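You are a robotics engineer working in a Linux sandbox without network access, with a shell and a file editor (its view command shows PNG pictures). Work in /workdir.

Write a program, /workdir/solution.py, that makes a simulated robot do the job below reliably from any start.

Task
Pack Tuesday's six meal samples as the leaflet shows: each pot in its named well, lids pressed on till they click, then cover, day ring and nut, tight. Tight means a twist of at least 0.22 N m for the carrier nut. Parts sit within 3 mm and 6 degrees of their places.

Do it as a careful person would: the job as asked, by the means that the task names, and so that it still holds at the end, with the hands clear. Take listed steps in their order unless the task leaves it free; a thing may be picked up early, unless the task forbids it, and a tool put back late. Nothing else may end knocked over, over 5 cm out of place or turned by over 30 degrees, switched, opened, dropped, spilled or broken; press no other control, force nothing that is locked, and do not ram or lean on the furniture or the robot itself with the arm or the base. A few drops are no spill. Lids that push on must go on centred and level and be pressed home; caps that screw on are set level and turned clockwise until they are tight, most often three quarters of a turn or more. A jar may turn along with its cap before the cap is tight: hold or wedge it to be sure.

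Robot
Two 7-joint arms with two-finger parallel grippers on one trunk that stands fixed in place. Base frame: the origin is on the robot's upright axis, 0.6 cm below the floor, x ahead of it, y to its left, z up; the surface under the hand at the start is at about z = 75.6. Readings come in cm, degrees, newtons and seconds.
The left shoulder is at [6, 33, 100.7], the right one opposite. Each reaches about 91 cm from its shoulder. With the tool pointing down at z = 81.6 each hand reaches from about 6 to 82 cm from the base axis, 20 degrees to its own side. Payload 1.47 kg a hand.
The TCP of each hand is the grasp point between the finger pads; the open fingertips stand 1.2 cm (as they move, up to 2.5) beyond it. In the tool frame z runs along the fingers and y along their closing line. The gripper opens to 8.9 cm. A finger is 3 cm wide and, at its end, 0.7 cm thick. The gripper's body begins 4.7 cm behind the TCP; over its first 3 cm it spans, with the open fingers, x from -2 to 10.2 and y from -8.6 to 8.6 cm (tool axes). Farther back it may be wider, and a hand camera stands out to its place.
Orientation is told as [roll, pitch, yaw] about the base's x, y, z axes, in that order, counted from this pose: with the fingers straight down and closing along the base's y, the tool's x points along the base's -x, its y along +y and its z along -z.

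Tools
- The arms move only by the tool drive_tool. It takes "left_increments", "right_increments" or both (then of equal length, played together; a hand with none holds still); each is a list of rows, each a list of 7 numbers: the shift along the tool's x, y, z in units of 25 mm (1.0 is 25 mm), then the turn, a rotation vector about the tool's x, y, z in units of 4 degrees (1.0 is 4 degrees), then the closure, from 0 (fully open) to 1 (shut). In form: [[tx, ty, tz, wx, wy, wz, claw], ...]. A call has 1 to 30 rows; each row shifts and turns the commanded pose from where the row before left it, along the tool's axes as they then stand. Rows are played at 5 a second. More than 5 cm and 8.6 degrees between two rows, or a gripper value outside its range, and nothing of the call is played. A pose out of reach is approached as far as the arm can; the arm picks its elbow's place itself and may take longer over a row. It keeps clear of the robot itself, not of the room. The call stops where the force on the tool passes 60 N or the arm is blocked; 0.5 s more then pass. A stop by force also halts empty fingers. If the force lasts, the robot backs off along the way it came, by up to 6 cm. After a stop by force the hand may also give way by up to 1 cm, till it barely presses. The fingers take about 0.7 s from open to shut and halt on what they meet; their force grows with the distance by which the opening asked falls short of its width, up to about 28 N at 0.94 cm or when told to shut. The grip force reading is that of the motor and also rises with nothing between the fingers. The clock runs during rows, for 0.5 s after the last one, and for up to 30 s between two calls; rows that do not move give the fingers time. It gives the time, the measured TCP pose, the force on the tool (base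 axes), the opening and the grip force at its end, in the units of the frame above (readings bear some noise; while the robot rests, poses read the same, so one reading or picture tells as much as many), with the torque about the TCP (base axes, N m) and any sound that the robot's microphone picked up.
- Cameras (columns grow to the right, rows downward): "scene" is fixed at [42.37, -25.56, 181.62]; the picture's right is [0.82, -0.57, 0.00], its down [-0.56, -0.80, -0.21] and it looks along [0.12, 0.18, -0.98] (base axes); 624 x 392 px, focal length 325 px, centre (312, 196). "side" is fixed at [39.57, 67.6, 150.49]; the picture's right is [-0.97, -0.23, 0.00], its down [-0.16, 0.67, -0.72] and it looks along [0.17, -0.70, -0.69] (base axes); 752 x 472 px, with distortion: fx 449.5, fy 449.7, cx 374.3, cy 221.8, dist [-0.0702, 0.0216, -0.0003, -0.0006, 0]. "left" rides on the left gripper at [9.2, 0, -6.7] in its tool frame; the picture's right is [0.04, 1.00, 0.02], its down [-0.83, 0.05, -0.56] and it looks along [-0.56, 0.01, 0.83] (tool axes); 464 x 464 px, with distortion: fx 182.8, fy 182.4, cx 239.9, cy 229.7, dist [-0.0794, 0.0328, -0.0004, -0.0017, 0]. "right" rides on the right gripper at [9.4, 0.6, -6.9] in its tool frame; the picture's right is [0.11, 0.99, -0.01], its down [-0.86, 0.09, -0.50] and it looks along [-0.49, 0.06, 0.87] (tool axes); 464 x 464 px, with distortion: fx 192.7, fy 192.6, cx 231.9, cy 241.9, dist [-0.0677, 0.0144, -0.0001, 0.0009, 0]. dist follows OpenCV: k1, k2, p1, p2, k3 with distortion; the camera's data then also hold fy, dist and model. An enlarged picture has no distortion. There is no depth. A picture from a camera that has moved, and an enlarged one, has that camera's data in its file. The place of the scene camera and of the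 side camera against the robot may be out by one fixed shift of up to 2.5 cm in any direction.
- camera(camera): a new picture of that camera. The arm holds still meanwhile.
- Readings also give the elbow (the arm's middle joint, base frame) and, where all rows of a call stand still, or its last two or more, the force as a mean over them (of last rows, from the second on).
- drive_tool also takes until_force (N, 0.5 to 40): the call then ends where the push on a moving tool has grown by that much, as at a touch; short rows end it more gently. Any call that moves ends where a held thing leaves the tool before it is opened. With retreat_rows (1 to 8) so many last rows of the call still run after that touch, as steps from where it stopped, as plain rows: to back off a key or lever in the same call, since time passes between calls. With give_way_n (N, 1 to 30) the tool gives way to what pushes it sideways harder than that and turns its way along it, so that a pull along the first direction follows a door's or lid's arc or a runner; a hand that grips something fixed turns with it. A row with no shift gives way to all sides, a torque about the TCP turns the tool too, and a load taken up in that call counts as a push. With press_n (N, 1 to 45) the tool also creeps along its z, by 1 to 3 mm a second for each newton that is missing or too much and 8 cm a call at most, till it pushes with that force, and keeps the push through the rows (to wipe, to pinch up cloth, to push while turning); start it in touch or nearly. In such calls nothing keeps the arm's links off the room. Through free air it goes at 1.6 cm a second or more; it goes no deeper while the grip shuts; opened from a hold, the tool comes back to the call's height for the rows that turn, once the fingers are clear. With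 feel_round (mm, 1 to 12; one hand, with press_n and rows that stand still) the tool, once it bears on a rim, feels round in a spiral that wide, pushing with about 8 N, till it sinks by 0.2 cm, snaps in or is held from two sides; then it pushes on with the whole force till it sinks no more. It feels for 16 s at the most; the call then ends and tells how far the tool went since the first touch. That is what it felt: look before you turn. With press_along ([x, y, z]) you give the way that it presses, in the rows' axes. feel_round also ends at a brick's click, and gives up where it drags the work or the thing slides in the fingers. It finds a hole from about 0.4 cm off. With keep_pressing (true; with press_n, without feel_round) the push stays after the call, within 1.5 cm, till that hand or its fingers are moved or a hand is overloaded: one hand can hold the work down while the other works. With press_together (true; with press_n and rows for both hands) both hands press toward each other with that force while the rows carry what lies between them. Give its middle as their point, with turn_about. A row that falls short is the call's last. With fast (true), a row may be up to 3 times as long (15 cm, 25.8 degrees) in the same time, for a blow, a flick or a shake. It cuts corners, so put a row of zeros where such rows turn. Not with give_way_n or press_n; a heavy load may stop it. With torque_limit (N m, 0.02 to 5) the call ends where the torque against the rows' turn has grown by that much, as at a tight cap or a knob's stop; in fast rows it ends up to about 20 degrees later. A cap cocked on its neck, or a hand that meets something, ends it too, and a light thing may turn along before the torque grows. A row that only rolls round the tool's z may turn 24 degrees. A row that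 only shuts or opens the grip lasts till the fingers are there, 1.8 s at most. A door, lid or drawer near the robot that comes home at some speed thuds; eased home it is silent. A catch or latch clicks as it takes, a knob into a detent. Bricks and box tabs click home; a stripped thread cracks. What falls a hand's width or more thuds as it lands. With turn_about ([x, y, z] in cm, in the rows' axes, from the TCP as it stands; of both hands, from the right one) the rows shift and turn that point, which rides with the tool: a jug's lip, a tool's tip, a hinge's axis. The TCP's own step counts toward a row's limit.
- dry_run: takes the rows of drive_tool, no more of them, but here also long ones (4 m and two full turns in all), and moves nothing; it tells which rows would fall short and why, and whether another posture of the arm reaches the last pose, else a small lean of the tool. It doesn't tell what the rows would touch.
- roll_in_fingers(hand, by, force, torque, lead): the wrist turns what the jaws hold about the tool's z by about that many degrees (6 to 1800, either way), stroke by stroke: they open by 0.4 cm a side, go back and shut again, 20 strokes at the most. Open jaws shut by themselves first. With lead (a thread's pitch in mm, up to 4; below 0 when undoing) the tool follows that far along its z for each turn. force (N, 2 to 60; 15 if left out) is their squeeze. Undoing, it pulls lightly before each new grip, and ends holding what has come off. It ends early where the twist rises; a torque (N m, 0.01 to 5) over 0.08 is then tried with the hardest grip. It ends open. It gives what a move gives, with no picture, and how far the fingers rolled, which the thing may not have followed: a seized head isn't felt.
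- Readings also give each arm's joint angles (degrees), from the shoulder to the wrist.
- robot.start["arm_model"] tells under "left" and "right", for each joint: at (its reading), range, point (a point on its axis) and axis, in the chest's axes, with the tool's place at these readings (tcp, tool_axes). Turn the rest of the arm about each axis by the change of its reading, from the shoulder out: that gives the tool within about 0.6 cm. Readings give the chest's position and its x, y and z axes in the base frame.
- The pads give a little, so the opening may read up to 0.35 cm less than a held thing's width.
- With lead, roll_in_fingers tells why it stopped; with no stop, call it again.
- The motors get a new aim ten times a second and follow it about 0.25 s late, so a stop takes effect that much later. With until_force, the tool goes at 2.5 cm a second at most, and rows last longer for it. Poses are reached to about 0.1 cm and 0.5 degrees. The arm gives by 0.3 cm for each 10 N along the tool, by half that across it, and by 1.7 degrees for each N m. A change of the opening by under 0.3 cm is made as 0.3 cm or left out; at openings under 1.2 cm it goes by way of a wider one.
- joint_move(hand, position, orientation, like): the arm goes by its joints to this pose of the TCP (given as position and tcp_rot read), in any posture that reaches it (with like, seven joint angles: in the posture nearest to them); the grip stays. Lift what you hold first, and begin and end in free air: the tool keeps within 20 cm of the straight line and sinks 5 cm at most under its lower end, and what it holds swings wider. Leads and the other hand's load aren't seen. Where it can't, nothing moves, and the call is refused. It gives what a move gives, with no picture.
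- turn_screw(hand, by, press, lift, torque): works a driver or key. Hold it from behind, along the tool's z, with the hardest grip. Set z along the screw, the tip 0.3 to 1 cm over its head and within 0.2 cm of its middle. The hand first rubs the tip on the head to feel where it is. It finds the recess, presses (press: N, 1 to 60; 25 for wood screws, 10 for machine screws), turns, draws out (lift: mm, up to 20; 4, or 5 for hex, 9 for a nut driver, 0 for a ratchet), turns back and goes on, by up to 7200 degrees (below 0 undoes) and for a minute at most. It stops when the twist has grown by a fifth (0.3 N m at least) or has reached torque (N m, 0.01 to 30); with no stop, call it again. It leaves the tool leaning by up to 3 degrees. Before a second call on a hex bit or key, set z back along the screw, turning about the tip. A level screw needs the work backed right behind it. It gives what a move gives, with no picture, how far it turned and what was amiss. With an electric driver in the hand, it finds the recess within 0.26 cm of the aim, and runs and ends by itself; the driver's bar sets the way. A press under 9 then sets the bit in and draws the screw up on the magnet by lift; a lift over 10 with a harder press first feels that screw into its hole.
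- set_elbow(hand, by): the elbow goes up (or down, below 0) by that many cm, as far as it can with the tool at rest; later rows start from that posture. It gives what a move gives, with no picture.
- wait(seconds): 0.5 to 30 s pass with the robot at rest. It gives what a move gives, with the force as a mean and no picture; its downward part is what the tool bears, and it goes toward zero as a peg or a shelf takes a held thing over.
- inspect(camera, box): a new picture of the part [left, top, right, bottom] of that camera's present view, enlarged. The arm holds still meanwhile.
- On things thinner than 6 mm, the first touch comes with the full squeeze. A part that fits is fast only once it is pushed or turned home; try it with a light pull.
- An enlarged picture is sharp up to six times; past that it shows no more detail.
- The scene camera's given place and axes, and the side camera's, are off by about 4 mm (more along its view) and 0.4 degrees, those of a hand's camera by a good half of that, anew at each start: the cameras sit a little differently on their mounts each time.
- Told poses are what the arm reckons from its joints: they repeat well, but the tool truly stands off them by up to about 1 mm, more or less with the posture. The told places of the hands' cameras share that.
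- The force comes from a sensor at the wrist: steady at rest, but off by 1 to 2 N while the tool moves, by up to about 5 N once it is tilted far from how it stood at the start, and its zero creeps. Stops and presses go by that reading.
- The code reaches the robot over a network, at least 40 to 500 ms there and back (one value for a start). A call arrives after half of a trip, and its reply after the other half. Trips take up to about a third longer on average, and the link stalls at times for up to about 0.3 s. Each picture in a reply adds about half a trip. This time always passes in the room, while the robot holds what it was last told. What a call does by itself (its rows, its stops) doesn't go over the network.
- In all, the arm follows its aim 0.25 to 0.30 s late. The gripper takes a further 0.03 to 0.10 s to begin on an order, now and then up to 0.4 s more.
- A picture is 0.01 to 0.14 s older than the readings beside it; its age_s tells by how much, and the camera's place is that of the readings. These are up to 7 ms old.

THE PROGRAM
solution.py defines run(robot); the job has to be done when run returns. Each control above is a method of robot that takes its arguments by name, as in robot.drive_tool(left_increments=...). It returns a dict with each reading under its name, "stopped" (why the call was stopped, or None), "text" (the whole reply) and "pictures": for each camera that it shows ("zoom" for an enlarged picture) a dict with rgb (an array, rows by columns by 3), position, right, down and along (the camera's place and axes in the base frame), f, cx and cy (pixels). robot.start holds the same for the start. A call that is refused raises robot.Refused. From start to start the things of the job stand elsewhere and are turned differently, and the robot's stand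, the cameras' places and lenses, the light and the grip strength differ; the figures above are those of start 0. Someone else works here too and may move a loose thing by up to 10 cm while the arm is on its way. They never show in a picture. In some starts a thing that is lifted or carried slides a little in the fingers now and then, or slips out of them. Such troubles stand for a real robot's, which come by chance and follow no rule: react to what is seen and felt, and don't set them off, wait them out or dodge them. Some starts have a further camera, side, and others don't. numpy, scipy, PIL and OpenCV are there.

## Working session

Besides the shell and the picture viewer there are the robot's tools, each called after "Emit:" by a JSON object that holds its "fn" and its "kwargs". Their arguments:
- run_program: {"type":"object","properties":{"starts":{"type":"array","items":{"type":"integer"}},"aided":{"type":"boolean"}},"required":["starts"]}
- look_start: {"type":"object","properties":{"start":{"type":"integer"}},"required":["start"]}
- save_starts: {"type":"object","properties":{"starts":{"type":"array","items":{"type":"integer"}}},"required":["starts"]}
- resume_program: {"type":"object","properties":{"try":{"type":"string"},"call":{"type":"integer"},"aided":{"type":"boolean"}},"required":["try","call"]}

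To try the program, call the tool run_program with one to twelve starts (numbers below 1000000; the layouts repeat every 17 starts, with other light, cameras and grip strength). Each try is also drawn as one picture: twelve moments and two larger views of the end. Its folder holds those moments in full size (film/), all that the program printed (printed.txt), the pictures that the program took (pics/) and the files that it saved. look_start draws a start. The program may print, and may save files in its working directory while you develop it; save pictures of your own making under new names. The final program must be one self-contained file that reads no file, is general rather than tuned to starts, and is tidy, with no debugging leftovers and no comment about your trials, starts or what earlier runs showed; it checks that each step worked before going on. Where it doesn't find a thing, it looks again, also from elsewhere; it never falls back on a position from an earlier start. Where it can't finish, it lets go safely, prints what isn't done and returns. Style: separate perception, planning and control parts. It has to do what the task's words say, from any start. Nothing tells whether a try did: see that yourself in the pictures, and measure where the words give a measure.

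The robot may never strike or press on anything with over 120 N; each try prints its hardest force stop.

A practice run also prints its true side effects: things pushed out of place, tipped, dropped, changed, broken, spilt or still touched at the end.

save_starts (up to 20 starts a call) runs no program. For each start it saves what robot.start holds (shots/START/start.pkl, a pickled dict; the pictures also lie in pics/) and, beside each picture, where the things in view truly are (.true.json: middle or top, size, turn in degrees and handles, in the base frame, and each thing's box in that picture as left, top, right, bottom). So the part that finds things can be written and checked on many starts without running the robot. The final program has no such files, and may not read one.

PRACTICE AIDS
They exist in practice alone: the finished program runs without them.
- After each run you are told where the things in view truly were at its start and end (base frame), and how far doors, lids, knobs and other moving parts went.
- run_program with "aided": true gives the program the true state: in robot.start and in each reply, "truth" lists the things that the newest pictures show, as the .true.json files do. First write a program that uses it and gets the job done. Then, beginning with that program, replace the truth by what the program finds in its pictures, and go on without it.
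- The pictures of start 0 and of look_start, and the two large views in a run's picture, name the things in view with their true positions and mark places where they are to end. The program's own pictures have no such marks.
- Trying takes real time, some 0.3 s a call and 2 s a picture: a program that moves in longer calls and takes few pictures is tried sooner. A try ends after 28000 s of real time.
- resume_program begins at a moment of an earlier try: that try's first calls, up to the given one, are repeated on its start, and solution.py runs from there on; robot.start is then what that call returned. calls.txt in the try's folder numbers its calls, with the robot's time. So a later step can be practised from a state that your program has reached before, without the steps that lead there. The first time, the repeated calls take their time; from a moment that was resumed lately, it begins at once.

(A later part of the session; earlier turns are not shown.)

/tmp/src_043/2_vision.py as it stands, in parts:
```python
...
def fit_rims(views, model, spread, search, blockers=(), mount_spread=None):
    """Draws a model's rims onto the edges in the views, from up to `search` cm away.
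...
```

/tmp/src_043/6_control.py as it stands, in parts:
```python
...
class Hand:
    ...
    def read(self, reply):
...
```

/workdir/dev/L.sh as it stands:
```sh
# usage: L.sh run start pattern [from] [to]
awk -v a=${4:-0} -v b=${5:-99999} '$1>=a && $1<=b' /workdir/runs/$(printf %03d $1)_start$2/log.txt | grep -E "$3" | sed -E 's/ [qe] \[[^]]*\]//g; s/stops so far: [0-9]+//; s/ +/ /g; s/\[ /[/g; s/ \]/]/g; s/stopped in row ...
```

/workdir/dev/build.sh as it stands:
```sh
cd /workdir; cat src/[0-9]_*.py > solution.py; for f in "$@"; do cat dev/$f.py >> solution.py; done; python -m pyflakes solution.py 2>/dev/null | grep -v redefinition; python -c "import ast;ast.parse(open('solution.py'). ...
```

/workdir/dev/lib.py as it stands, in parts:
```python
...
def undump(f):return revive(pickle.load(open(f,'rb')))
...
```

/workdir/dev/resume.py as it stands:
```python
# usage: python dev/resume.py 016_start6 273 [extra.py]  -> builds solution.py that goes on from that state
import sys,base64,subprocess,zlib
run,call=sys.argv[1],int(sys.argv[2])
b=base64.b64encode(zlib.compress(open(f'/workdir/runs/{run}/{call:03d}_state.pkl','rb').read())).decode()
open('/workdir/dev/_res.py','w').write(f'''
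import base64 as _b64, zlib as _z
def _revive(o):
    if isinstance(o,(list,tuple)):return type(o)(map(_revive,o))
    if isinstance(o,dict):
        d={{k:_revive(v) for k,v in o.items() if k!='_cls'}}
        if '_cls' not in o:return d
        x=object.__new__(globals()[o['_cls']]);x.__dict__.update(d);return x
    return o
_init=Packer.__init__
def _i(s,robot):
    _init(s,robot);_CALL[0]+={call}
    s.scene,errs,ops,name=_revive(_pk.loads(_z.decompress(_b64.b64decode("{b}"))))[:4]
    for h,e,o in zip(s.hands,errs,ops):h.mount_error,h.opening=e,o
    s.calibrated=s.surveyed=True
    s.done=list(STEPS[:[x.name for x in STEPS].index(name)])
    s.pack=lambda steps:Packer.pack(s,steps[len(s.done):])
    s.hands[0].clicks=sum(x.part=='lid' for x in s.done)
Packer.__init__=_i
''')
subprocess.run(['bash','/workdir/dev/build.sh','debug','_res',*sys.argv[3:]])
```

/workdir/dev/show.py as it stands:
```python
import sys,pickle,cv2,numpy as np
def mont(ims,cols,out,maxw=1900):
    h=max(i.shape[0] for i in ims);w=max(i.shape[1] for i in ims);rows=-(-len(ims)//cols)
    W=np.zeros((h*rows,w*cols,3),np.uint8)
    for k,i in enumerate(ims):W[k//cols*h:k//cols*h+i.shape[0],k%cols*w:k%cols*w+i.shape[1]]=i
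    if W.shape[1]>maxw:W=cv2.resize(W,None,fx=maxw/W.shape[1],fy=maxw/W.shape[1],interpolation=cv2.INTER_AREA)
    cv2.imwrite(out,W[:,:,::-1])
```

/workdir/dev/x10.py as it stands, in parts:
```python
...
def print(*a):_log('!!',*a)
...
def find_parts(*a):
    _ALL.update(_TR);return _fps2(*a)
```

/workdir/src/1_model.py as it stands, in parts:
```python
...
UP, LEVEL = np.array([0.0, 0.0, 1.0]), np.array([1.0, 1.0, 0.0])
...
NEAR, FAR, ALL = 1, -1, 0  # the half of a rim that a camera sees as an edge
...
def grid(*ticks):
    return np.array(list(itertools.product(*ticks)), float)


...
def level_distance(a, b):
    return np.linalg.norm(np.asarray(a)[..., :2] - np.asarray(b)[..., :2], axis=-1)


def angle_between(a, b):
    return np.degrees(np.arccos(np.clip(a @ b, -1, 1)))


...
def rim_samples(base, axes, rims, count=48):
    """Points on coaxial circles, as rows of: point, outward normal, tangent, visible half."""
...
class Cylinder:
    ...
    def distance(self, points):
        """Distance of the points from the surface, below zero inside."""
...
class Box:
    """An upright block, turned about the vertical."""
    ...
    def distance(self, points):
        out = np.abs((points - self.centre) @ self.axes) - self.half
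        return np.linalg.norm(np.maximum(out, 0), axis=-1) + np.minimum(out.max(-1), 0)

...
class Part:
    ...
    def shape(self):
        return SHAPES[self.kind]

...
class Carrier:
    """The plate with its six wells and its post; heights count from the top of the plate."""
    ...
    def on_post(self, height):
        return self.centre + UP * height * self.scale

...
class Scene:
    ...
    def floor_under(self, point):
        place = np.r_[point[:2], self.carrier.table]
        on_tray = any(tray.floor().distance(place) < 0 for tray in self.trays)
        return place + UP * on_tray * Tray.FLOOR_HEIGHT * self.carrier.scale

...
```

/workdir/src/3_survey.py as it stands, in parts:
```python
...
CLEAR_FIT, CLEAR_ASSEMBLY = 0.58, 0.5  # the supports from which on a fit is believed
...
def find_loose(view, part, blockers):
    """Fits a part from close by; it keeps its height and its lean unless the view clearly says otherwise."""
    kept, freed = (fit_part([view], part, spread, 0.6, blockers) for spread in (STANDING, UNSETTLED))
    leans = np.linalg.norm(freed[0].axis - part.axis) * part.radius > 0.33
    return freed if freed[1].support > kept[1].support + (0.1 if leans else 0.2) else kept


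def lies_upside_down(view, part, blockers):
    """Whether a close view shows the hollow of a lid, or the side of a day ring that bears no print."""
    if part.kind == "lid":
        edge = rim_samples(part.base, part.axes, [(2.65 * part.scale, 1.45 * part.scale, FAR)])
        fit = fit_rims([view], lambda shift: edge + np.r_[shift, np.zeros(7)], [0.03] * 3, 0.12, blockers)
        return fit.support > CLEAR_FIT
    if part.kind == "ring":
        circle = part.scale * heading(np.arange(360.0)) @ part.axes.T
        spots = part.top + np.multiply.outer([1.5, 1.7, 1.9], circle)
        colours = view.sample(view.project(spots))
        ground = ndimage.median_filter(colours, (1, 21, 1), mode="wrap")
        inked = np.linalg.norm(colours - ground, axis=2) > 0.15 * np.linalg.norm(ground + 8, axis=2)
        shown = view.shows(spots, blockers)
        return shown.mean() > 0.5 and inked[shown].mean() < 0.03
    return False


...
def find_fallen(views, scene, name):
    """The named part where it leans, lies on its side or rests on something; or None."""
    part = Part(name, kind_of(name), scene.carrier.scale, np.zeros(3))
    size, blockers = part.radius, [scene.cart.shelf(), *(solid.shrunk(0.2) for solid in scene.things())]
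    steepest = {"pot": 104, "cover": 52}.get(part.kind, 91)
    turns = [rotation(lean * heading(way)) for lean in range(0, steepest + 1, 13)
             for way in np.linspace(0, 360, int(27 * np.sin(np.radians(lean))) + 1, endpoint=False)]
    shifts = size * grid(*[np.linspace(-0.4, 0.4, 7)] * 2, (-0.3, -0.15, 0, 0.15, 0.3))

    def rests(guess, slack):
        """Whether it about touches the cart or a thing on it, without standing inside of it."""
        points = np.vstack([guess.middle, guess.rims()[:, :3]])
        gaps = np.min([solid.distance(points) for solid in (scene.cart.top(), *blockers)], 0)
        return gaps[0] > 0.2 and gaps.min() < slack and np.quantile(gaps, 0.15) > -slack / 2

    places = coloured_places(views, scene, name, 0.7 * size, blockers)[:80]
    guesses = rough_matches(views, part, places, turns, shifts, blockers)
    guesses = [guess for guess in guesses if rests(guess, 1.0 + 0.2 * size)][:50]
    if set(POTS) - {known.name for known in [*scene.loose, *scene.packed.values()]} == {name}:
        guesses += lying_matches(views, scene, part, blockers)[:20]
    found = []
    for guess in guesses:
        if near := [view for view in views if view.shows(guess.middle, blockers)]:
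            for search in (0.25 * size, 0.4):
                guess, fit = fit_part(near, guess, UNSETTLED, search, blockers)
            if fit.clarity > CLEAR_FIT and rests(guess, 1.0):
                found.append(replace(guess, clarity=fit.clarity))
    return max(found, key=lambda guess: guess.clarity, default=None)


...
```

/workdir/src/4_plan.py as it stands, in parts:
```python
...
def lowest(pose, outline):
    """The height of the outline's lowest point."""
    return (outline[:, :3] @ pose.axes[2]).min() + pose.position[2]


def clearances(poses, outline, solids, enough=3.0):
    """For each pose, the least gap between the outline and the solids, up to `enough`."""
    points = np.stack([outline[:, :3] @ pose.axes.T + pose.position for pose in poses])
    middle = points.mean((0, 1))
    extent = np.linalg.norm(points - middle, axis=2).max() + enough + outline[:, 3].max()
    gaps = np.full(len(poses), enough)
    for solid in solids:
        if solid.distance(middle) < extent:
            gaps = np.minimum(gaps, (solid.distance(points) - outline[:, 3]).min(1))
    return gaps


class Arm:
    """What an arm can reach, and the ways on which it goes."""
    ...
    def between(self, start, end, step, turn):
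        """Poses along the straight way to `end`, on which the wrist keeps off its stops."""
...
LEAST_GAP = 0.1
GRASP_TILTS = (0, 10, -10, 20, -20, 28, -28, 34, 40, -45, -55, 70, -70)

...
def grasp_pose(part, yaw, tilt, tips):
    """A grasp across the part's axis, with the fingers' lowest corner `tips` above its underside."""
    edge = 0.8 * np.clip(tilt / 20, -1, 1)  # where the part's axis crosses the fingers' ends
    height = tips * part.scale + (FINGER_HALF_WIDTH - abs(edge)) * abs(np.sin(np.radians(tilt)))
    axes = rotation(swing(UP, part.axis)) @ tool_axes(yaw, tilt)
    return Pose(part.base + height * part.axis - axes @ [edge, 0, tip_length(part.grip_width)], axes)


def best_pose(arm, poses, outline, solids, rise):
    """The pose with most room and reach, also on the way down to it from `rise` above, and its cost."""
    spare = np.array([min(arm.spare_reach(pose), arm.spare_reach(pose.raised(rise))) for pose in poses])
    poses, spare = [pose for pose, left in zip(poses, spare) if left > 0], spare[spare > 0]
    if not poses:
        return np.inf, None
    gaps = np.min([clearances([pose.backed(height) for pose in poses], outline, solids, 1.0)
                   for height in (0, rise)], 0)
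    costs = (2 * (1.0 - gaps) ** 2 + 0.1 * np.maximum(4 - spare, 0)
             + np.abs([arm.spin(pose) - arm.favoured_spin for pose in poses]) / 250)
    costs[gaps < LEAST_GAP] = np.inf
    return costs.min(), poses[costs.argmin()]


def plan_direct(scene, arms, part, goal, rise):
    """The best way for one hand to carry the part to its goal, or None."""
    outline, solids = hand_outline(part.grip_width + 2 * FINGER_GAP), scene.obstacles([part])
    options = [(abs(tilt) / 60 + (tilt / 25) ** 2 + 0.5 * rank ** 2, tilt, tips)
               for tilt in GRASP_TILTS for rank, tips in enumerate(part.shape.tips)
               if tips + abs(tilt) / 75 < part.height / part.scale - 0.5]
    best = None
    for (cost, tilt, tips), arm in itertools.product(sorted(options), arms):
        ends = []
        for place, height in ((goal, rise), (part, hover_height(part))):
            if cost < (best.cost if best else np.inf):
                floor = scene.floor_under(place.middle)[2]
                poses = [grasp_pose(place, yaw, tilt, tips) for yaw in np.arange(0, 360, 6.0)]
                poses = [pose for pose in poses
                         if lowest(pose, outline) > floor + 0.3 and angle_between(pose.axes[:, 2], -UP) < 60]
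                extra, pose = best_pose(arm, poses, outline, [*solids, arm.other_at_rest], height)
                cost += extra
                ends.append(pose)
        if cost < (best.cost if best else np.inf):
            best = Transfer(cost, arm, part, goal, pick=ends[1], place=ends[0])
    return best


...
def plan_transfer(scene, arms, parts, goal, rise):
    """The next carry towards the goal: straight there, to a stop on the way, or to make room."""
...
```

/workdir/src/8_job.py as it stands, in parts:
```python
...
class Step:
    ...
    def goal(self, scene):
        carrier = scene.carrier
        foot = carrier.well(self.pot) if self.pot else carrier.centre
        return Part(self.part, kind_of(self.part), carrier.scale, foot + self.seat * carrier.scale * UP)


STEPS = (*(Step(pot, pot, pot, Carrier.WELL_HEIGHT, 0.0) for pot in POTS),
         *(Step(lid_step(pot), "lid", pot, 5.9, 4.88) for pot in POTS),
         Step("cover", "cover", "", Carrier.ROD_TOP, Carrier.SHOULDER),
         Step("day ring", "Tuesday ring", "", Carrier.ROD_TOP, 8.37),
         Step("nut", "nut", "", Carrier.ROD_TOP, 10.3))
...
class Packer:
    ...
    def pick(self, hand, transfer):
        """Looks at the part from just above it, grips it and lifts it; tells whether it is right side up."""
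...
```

View /tmp/a.png

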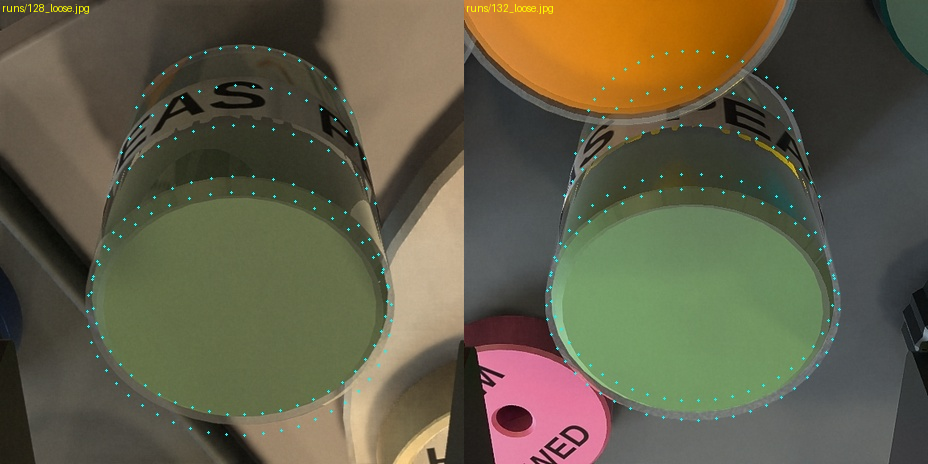

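```bash
cd /workdir && cp -r src /tmp/src_048 && dev/E <<'E'
between(3,'def lies_upside_down(','    if part.kind == "ring":','''def lies_upside_down(view, part, blockers):
    """Whether a close view shows a pot's bottom, a lid's hollow, or the side of a day ring without print."""
    def support(rims, spread, search):
        edges = rim_samples(part.base, part.axes, np.multiply(rims, [part.scale, part.scale, 1]))
        return fit_rims([view], lambda shift: edges + np.r_[shift, np.zeros(7)], [spread] * 3, search,
                        blockers).support

    if part.kind == "pot":
        upturned = ((2.55, 5.87, ALL), (2.64, 3.7, NEAR), (2.645, 2.0, NEAR), (2.5, 0.5, NEAR))
        right, wrong = (max(support(rims, 0.2, search) for search in (0.2, 0.4))
                        for rims in (part.shape.rims, upturned))
        return right < min(0.72, wrong - 0.06)
    if part.kind == "lid":
        return support([(2.65, 1.45, FAR)], 0.03, 0.12) > CLEAR_FIT
''')
sub(3,'''        return gaps[0] > 0.2 and gaps.min() < slack and np.quantile(gaps, 0.15) > -slack / 2
''','''        return (gaps[0] > 0.2 and gaps.min() < slack and np.quantile(gaps, 0.15) > -slack / 2
                and below_plate.distance(points).min() > -0.7 * slack)
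''')
sub(3,'''    shifts = size * grid(*[np.linspace(-0.4, 0.4, 7)] * 2, (-0.3, -0.15, 0, 0.15, 0.3))
''','''    shifts = size * grid(*[np.linspace(-0.4, 0.4, 7)] * 2, (-0.3, -0.15, 0, 0.15, 0.3))
    below_plate = Cylinder(scene.carrier.centre, -UP, Carrier.PLATE_RADIUS * part.scale, 10.0)
''')
sub(4,'-45, -55, 70, -70)','-45, -55, 70, -70, 110, -110)')
sub(4,'''    edge = 0.8 * np.clip(tilt / 20, -1, 1)  # where the part's axis crosses the fingers' ends
''','''    edge = 0.8 * np.clip(tilt / 20, -1, 1) * np.sign(90 - abs(tilt))  # where the axis meets the fingers' ends
''')
sub(4,'''def clearances(''','''def clears_post(pose, carrier):
    """Whether the gripper's body keeps off the post, which is slim enough to pass through an outline."""
    post = (carrier.on_post(np.linspace(3, Carrier.ROD_TOP, 7)[:, None]) - pose.position) @ pose.axes
    body = (Box(np.array([0, 0, -7.0]), 0.0, np.array([2.3, 4.8, 2.4])),
            Box(np.array([-1.15, 0, -18.0]), 0.0, np.array([4.65, 5.0, 10.0])))
    return all(box.distance(post).min() > 0.5 for box in body)


def clearances(''')
sub(4,'''                floor = scene.floor_under(place.middle)[2]
                poses = [grasp_pose(place, yaw, tilt, tips) for yaw in np.arange(0, 360, 6.0)]
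                poses = [pose for pose in poses
                         if lowest(pose, outline) > floor + 0.3 and angle_between(pose.axes[:, 2], -UP) < 60]
''','''                poses = grasps(scene, place, tilt, tips, outline)
''')
sub(4,'''def best_pose(''','''def grasps(scene, part, tilt, tips, outline):
    """Such grasps all round the part, as far as they come from above and keep off its floor and the post."""
    floor = scene.floor_under(part.middle)[2]
    poses = (grasp_pose(part, yaw, tilt, tips) for yaw in np.arange(0, 360, 6.0))
    return [pose for pose in poses if angle_between(pose.axes[:, 2], -UP) < 60
            and lowest(pose, outline) > floor + 0.3 and clears_post(pose, scene.carrier)]


def best_pose(''')
E
python dev/lint.py
cat > /tmp/p.py <<'E'
exec(open('/workdir/dev/lib.py').read())
import pickle
cases={'27':('048_start27/132','stew pot'),'31':('048_start31/284','carrots pot'),'32':('048_start32/354','carrots pot')}
for c in sys.argv[1:]:
    f,name=cases[c]
    views,scene,names=undump(f'/workdir/runs/{f}_survey.pkl')
    find_parts(views,scene,names)
    scene.loose=[p for p in scene.loose if p.name!=name]
    part=find_fallen(views,scene,name);print(c,part.middle,part.axis,part.clarity)
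    scene.loose.append(part);arms=[Arm('left'),Arm('right')]
    step=[s for s in STEPS if s.name==name][0];goal=step.goal(scene)
    rise = (step.entry - step.seat) * goal.scale + max(2.0, goal.grip_depth + 0.3)
    for i in range(4):
        t0=time.time()
        try:t=plan_transfer(scene,arms,[part],goal,rise)
        except Setback as e:print(c,e,time.time()-t0);break
        print(c,t.part.name,t.arm.side,'cost %.1f'%t.cost,'rel tilt %.0f'%angle_between(-t.pick.axes[:,2],t.part.axis),'tcp along %.1f'%((t.pick.position-t.part.base)@t.part.axis),t.goal.middle,t.goal.axis,t.goal is goal,'%.0fs'%(time.time()-t0),flush=True)
        if t.goal is goal:break
        scene.loose.remove(t.part);scene.loose.append(t.goal);part=t.goal if t.part is part else part
E
export OMP_NUM_THREADS=1 OPENBLAS_NUM_THREADS=1; (timeout 560 python /tmp/p.py 27 31 > /tmp/o0 2>&1 & timeout 560 python /tmp/p.py 32 > /tmp/o1 2>&1; wait); cat /tmp/o0 /tmp/o1
```

```text
UNDEFINED self in top 191
UNDEFINED self in top 290
unused globals set()
unused members set()
unknown attributes {'Refused', 'inspect', 'camera', 'start', 'joint_move', 'drive_tool'}
27 [57.05 24.24 77.21] [ 0.98  0.21 -0.01] 0.729684183295344
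27 stew pot left cost 21.9 rel tilt 110 tcp along 1.9 [40.11 14.97 77.03] [-1.  0.  0.] False 42s
27 stew pot right cost 4.1 rel tilt 34 tcp along 5.4 [60.48 11.74 78.38] [0. 0. 1.] True 2s
31 [47.55 -8.64 79.33] [0.43 0.8  0.43] 0.7071923519435682
31 carrots pot left cost 3.6 rel tilt 40 tcp along 5.7 [48.89 -1.99 80.08] [0. 0. 1.] True 2s
32 [ 71.3  -20.54  77.71] [ 0.99 -0.16 -0.01] 0.7098377518270208
32 carrots pot right cost 21.8 rel tilt 110 tcp along 1.9 [49.58  5.08 77.28] [-1.  0.  0.] False 45s
32 carrots pot left cost 3.0 rel tilt 34 tcp along 5.4 [59.75  8.48 78.63] [0. 0. 1.] True 2s
```

```bash
cd /workdir && python dev/resume.py 048_start27 111 x6 x7
```

```text
(no output)
```

Emit:
{"fn": "resume_program", "kwargs": {"try": "048_start27", "call": 111, "aided": true}}

```text
start 27: the program ran to its end; ended at 437 s after 60 calls; force stops 0; side effects: none; picture: runs/049_start27/film.png
truly, at the start (base frame, cm): sample carrier middle [54.6, 9.2, 80.2], turned -98.0 degrees; soup sample pot middle [52.9, -8.3, 77.7], turned -117.0 degrees; stew sample pot middle [49.4, 32.2, 77.7], turned 16.0 degrees; peas sample pot middle [52.4, -15.8, 77.7], turned 3.0 degrees; mash sample pot middle [49.7, 26.3, 77.7], turned -84.0 degrees; carrots sample pot middle [50.1, 42.0, 77.7], turned -71.0 degrees; berries sample pot middle [51.9, -21.7, 77.7], turned -80.0 degrees; carrier cover middle [63.9, 32.5, 75.9], turned -74.0 degrees; tuesday ring middle [59.4, -16.0, 75.6], turned 41.0 degrees; sample lid middle [41.7, 26.3, 75.8], turned 170.0 degrees; sample lid middle [41.7, 40.9, 75.8], turned 59.0 degrees; sample lid middle [43.0, 34.3, 75.8], turned -125.0 degrees; sample lid middle [43.0, -22.7, 75.8], turned 62.0 degrees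; sample lid middle [46.8, -9.8, 75.8], turned 33.0 degrees; sample lid middle [45.9, -16.3, 75.8], turned -59.0 degrees; carrier nut middle [65.6, -14.6, 75.9], turned 76.0 degrees
truly, at the end (base frame, cm): sample carrier middle [54.6, 9.2, 80.2], turned -98.0 degrees; soup sample pot middle [52.8, -8.5, 77.7], turned -118.0 degrees; stew sample pot middle [60.5, 11.7, 78.3], turned -173.0 degrees; peas sample pot middle [59.5, 5.3, 78.3], turned -6.0 degrees; mash sample pot middle [49.7, 26.3, 77.7], turned -84.0 degrees; carrots sample pot middle [50.1, 42.0, 77.7], turned -71.0 degrees; berries sample pot middle [51.9, -21.7, 77.7], turned -80.0 degrees; carrier cover middle [64.1, 32.9, 75.9], turned -75.0 degrees; tuesday ring middle [59.4, -16.0, 75.6], turned 41.0 degrees; sample lid middle [41.7, 26.3, 75.8], turned 170.0 degrees; sample lid middle [41.7, 40.9, 75.8], turned 59.0 degrees; sample lid middle [43.0, 34.3, 75.8], turned -125.0 degrees; sample lid middle [43.0, -22.7, 75.8], turned 62.0 degrees; sample lid middle [46.8, -9.8, 75.8], turned 33.0 degrees; sample lid middle [45.9, -16.3, 75.8], turned -59.0 degrees; carrier nut middle [65.6, -14.6, 75.9], turned 76.0 degrees
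436 undone []
```

```bash
cd /workdir && python dev/resume.py 048_start30 65 x6 x7
```

```text
(no output)
```

Emit:
{"fn": "resume_program", "kwargs": {"try": "048_start30", "call": 65, "aided": true}}

```text
start 30: the program ran to its end; ended at 338 s after 68 calls; force stops 0; side effects: none; picture: runs/050_start30/film.png
truly, at the start (base frame, cm): sample carrier middle [48.8, -3.4, 81.0], turned -101.0 degrees; soup sample pot middle [46.9, -33.9, 78.5], turned -126.0 degrees; stew sample pot middle [45.2, -26.4, 78.5], turned 160.0 degrees; peas sample pot middle [48.5, -19.2, 78.5], turned -120.0 degrees; mash sample pot middle [50.7, 24.1, 78.5], turned 154.0 degrees; carrots sample pot middle [50.0, 15.6, 78.5], turned 165.0 degrees; berries sample pot middle [51.9, 30.5, 78.5], turned -144.0 degrees; carrier cover middle [62.6, 22.5, 76.7], turned 55.0 degrees; tuesday ring middle [55.5, -26.7, 76.4], turned -72.0 degrees; sample lid middle [42.1, 13.5, 76.6], turned 58.0 degrees; sample lid middle [43.6, 31.0, 76.6], turned 112.0 degrees; sample lid middle [43.2, 22.9, 76.6], turned -42.0 degrees; sample lid middle [39.9, -35.2, 76.6], turned -56.0 degrees; sample lid middle [37.6, -19.5, 76.6], turned -12.0 degrees; sample lid middle [37.4, -26.4, 76.6], turned 15.0 degrees; carrier nut middle [60.5, -22.5, 76.7], turned -59.0 degrees
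truly, at the end (base frame, cm): sample carrier middle [48.8, -3.4, 81.0], turned -101.0 degrees; soup sample pot middle [46.9, -33.9, 78.5], turned -126.0 degrees; stew sample pot middle [45.2, -26.4, 78.5], turned 160.0 degrees; peas sample pot middle [53.7, -7.6, 79.2], turned -59.0 degrees; mash sample pot middle [50.7, 24.1, 78.5], turned 154.0 degrees; carrots sample pot middle [50.0, 15.6, 78.5], turned 165.0 degrees; berries sample pot middle [51.9, 30.5, 78.5], turned -144.0 degrees; carrier cover middle [62.6, 22.5, 76.7], turned 55.0 degrees; tuesday ring middle [55.5, -26.7, 76.4], turned -72.0 degrees; sample lid middle [42.1, 13.5, 76.6], turned 58.0 degrees; sample lid middle [43.6, 31.0, 76.6], turned 112.0 degrees; sample lid middle [43.2, 22.9, 76.6], turned -42.0 degrees; sample lid middle [39.9, -35.2, 76.6], turned -56.0 degrees; sample lid middle [37.6, -19.5, 76.6], turned -12.0 degrees; sample lid middle [37.4, -26.4, 76.6], turned 15.0 degrees; carrier nut middle [60.5, -22.5, 76.7], turned -59.0 degrees
338 undone []
```

```bash
cd /workdir && W=130 bash dev/L.sh 50 30 '!!|PLAN|FIT|feel<turn_over'; python dev/resume.py 048_start31 265 x6 x7
```

```text
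 91 209 FIT find_seated peas pot [-0.16 -0.05 -0.06 0. -0. 0.] sup 0.27 133 [53.44 -7.74 76.47]
 91 209 FIT check_seat peas pot [-0.53 0.69 1.43 2.7 0.67 -0.01] sup 0.33 150 [53.04 -6.88 77.97]
 91 209 PLAN peas pot right cost 0.0 tilt 1 spins 71 70 [50.78 -14.02 76.78] [53.6 -7.69 76.54] True
 93 241 FIT pick peas pot [-0.01 0.12 0.01] lean 1.5 sup 0.60 150 [50.77 -13.9 76.79]
100 258 FIT held peas pot [0.08 -0.01 -0.13] turn 1.6 sup 0.62 146
103 272 l feel<turn_over [44.37 -0.44 97.97] F [-1.2 -0.9 -0.4] Tz 0.17 w 6.27
111 294 FIT held peas pot [-0.07 -0.02 -0.1] turn 0.6 sup 0.89 144
115 300 PLAN peas pot right cost 0.4 tilt 10 spins 52 70 [62.16 5. 75.45] [53.6 -7.69 76.54] True
118 310 FIT pick peas pot [-0.09 0.11 -0.02] lean 0.0 sup 0.97 153 [62.07 5.1 75.43]
124 321 FIT held peas pot [-0.06 -0. 0.02] turn 0.5 sup 0.76 145
130 330 FIT find_seated peas pot [-0.01 0.09 0.04 -0. 0. -0.] sup 0.76 126 [53.62 -7.59 76.59]
130 330 FIT check_seat peas pot [0.02 0.04 -0. -1.42 0.01 -0.] sup 0.75 126 [53.65 -7.71 76.54]
133 338 !! undone []
```

Emit:
{"fn": "resume_program", "kwargs": {"try": "048_start31", "call": 265, "aided": true}}

```text
start 31: the program ran to its end; ended at 931 s after 39 calls; force stops 0; side effects: none; picture: runs/051_start31/film.png
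truly, at the start (base frame, cm): sample carrier middle [54.8, 1.8, 82.0], turned -87.0 degrees; soup sample pot middle [47.8, 37.3, 79.3], turned -144.0 degrees; stew sample pot middle [52.3, 19.8, 79.3], turned -120.0 degrees; peas sample pot middle [56.3, -30.3, 79.3], turned -153.0 degrees; mash sample pot middle [49.5, 26.9, 79.3], turned 24.0 degrees; carrots sample pot middle [56.1, -15.0, 79.3], turned 67.0 degrees; berries sample pot middle [54.2, -23.1, 79.3], turned 9.0 degrees; carrier cover middle [63.2, 28.1, 77.3], turned 154.0 degrees; tuesday ring middle [63.7, -24.6, 77.0], turned 68.0 degrees; sample lid middle [41.7, 19.5, 77.2], turned -3.0 degrees; sample lid middle [40.4, 37.3, 77.2], turned -159.0 degrees; sample lid middle [40.8, 27.6, 77.2], turned -164.0 degrees; sample lid middle [49.0, -32.5, 77.2], turned 111.0 degrees; sample lid middle [47.2, -14.9, 77.2], turned -167.0 degrees; sample lid middle [46.3, -25.0, 77.2], turned 16.0 degrees; carrier nut middle [73.2, -20.8, 77.3], turned -95.0 degrees
truly, at the end (base frame, cm): sample carrier middle [54.8, 1.8, 82.0], turned -87.0 degrees; soup sample pot middle [54.5, 8.8, 80.0], turned -102.0 degrees; stew sample pot middle [60.8, 5.6, 80.0], turned -119.0 degrees; peas sample pot middle [61.3, -1.5, 80.0], turned -157.0 degrees; mash sample pot middle [49.5, 26.9, 79.3], turned 24.0 degrees; carrots sample pot middle [48.8, -2.2, 80.0], turned 7.0 degrees; berries sample pot middle [48.5, 5.0, 80.0], turned 25.0 degrees; carrier cover middle [63.2, 28.1, 77.3], turned 154.0 degrees; tuesday ring middle [63.7, -24.7, 77.0], turned 68.0 degrees; sample lid middle [41.7, 19.5, 77.2], turned -3.0 degrees; sample lid middle [40.4, 37.3, 77.2], turned -159.0 degrees; sample lid middle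 [40.8, 27.6, 77.2], turned -164.0 degrees; sample lid middle [45.9, -32.7, 77.2], turned 116.0 degrees; sample lid middle [51.9, -24.0, 77.2], turned -162.0 degrees; sample lid middle [46.2, -26.4, 77.2], turned 8.0 degrees; carrier nut middle [73.2, -20.9, 77.3], turned -95.0 degrees
930 undone []
```

```bash
cd /workdir && bash dev/build.sh && cat > /tmp/u.py <<'E'
exec(open('/workdir/dev/lib.py').read())
n=0
for f in sorted(glob.glob('/workdir/runs/0[34]*/*_loose.pkl')):
    try:view,part,bl=undump(f)
    except Exception as e:continue
    if part.kind not in('pot','lid'):continue
    seen,fit=find_loose(view,part,bl)
    if fit.support<CLEAR_FIT:continue
    n+=1
    if lies_upside_down(view,seen,bl):print(f[14:],part.name,flush=True)
print(n)
E
cat > /tmp/q.py <<'E'
exec(open('/workdir/dev/lib.py').read())
cp=clears_post;done=set()
for d in sorted(glob.glob('/workdir/runs/0[34]*'),reverse=True):
    s=int(d.split('start')[1])%17;fs=sorted(glob.glob(d+'/0[56]?_survey.pkl'))
    if s in done or not fs:continue
    done.add(s);views,scene,names=undump(fs[0]);find_parts(views,scene,names);arms=[Arm('left'),Arm('right')];out=[]
    for step in STEPS:
        goal=step.goal(scene);rise=(step.entry-step.seat)*goal.scale+max(2.0,goal.grip_depth+.3)
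        while True:
            parts=sorted((p for p in scene.loose if p.name==step.part),key=lambda p:level_distance(p.base,goal.base))
            clears_post=lambda *a:True
            t=plan_transfer(scene,arms,parts,goal,rise)
            if not(cp(t.pick,scene.carrier) and cp(t.place,scene.carrier)):
                clears_post=cp;t2=plan_transfer(scene,arms,parts,goal,rise);out.append((step.name,round(t.cost,2),round(t2.cost,2)));t=t2
            scene.loose.remove(t.part)
            if t.goal is goal:scene.packed[step.name]=goal;break
            scene.loose.append(t.goal)
            if t.cost>4:out.append(('dear',step.name,t.cost))
    print(s,out,flush=True)
E
export OMP_NUM_THREADS=1 OPENBLAS_NUM_THREADS=1; (timeout 560 python /tmp/u.py > /tmp/o0 2>&1 & timeout 560 python /tmp/q.py > /tmp/o1 2>&1; wait); cat /tmp/o0 /tmp/o1
```

```text
041_start561132/232_loose.pkl lid
042_start4/132_loose.pkl peas pot
042_start5/128_loose.pkl peas pot
043_start18/250_loose.pkl lid
043_start18/460_loose.pkl lid
043_start18/536_loose.pkl lid
043_start20/303_loose.pkl lid
043_start22/527_loose.pkl lid
043_start23/464_loose.pkl lid
043_start23/521_loose.pkl lid
043_start25/310_loose.pkl lid
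048_start30/091_loose.pkl peas pot
435
16 []
15 []
14 []
13 []
12 []
11 []
10 []
9 []
8 []
7 []
6 []
5 []
4 [('stew pot', np.float64(2.27), np.float64(2.74))]
3 []
2 []
1 []
0 []
```

```bash
cd /workdir && dev/E <<'E'
sub(8,'''        elif askew_fit.support > CLEAR_FIT:
            self.scene.loose.append(askew)
        return max(seated_fit.support, askew_fit.support) > CLEAR_FIT
''','''        elif askew_fit.support > CLEAR_FIT and (askew.middle - offset - goal.middle)[2] > -0.6:
            self.scene.loose.append(askew)
        else:
            return False
        return True
''')
E
python dev/lint.py; bash dev/build.sh; cp solution.py out/banked_052.py; grep -nE "open\(|truth|pickle|_log|imwrite|debug" solution.py; wc -l solution.py; python -c "print([(222222+50003*k,(222222+50003*k)%17) for k in range(17)])"
```

```text
UNDEFINED self in top 191
UNDEFINED self in top 290
unused globals set()
unused members set()
unknown attributes {'camera', 'start', 'inspect', 'joint_move', 'drive_tool', 'Refused'}
2141 solution.py
[(222222, 15), (272225, 4), (322228, 10), (372231, 16), (422234, 5), (472237, 11), (522240, 0), (572243, 6), (622246, 12), (672249, 1), (722252, 7), (772255, 13), (822258, 2), (872261, 8), (922264, 14), (972267, 3), (1022270, 9)]
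```

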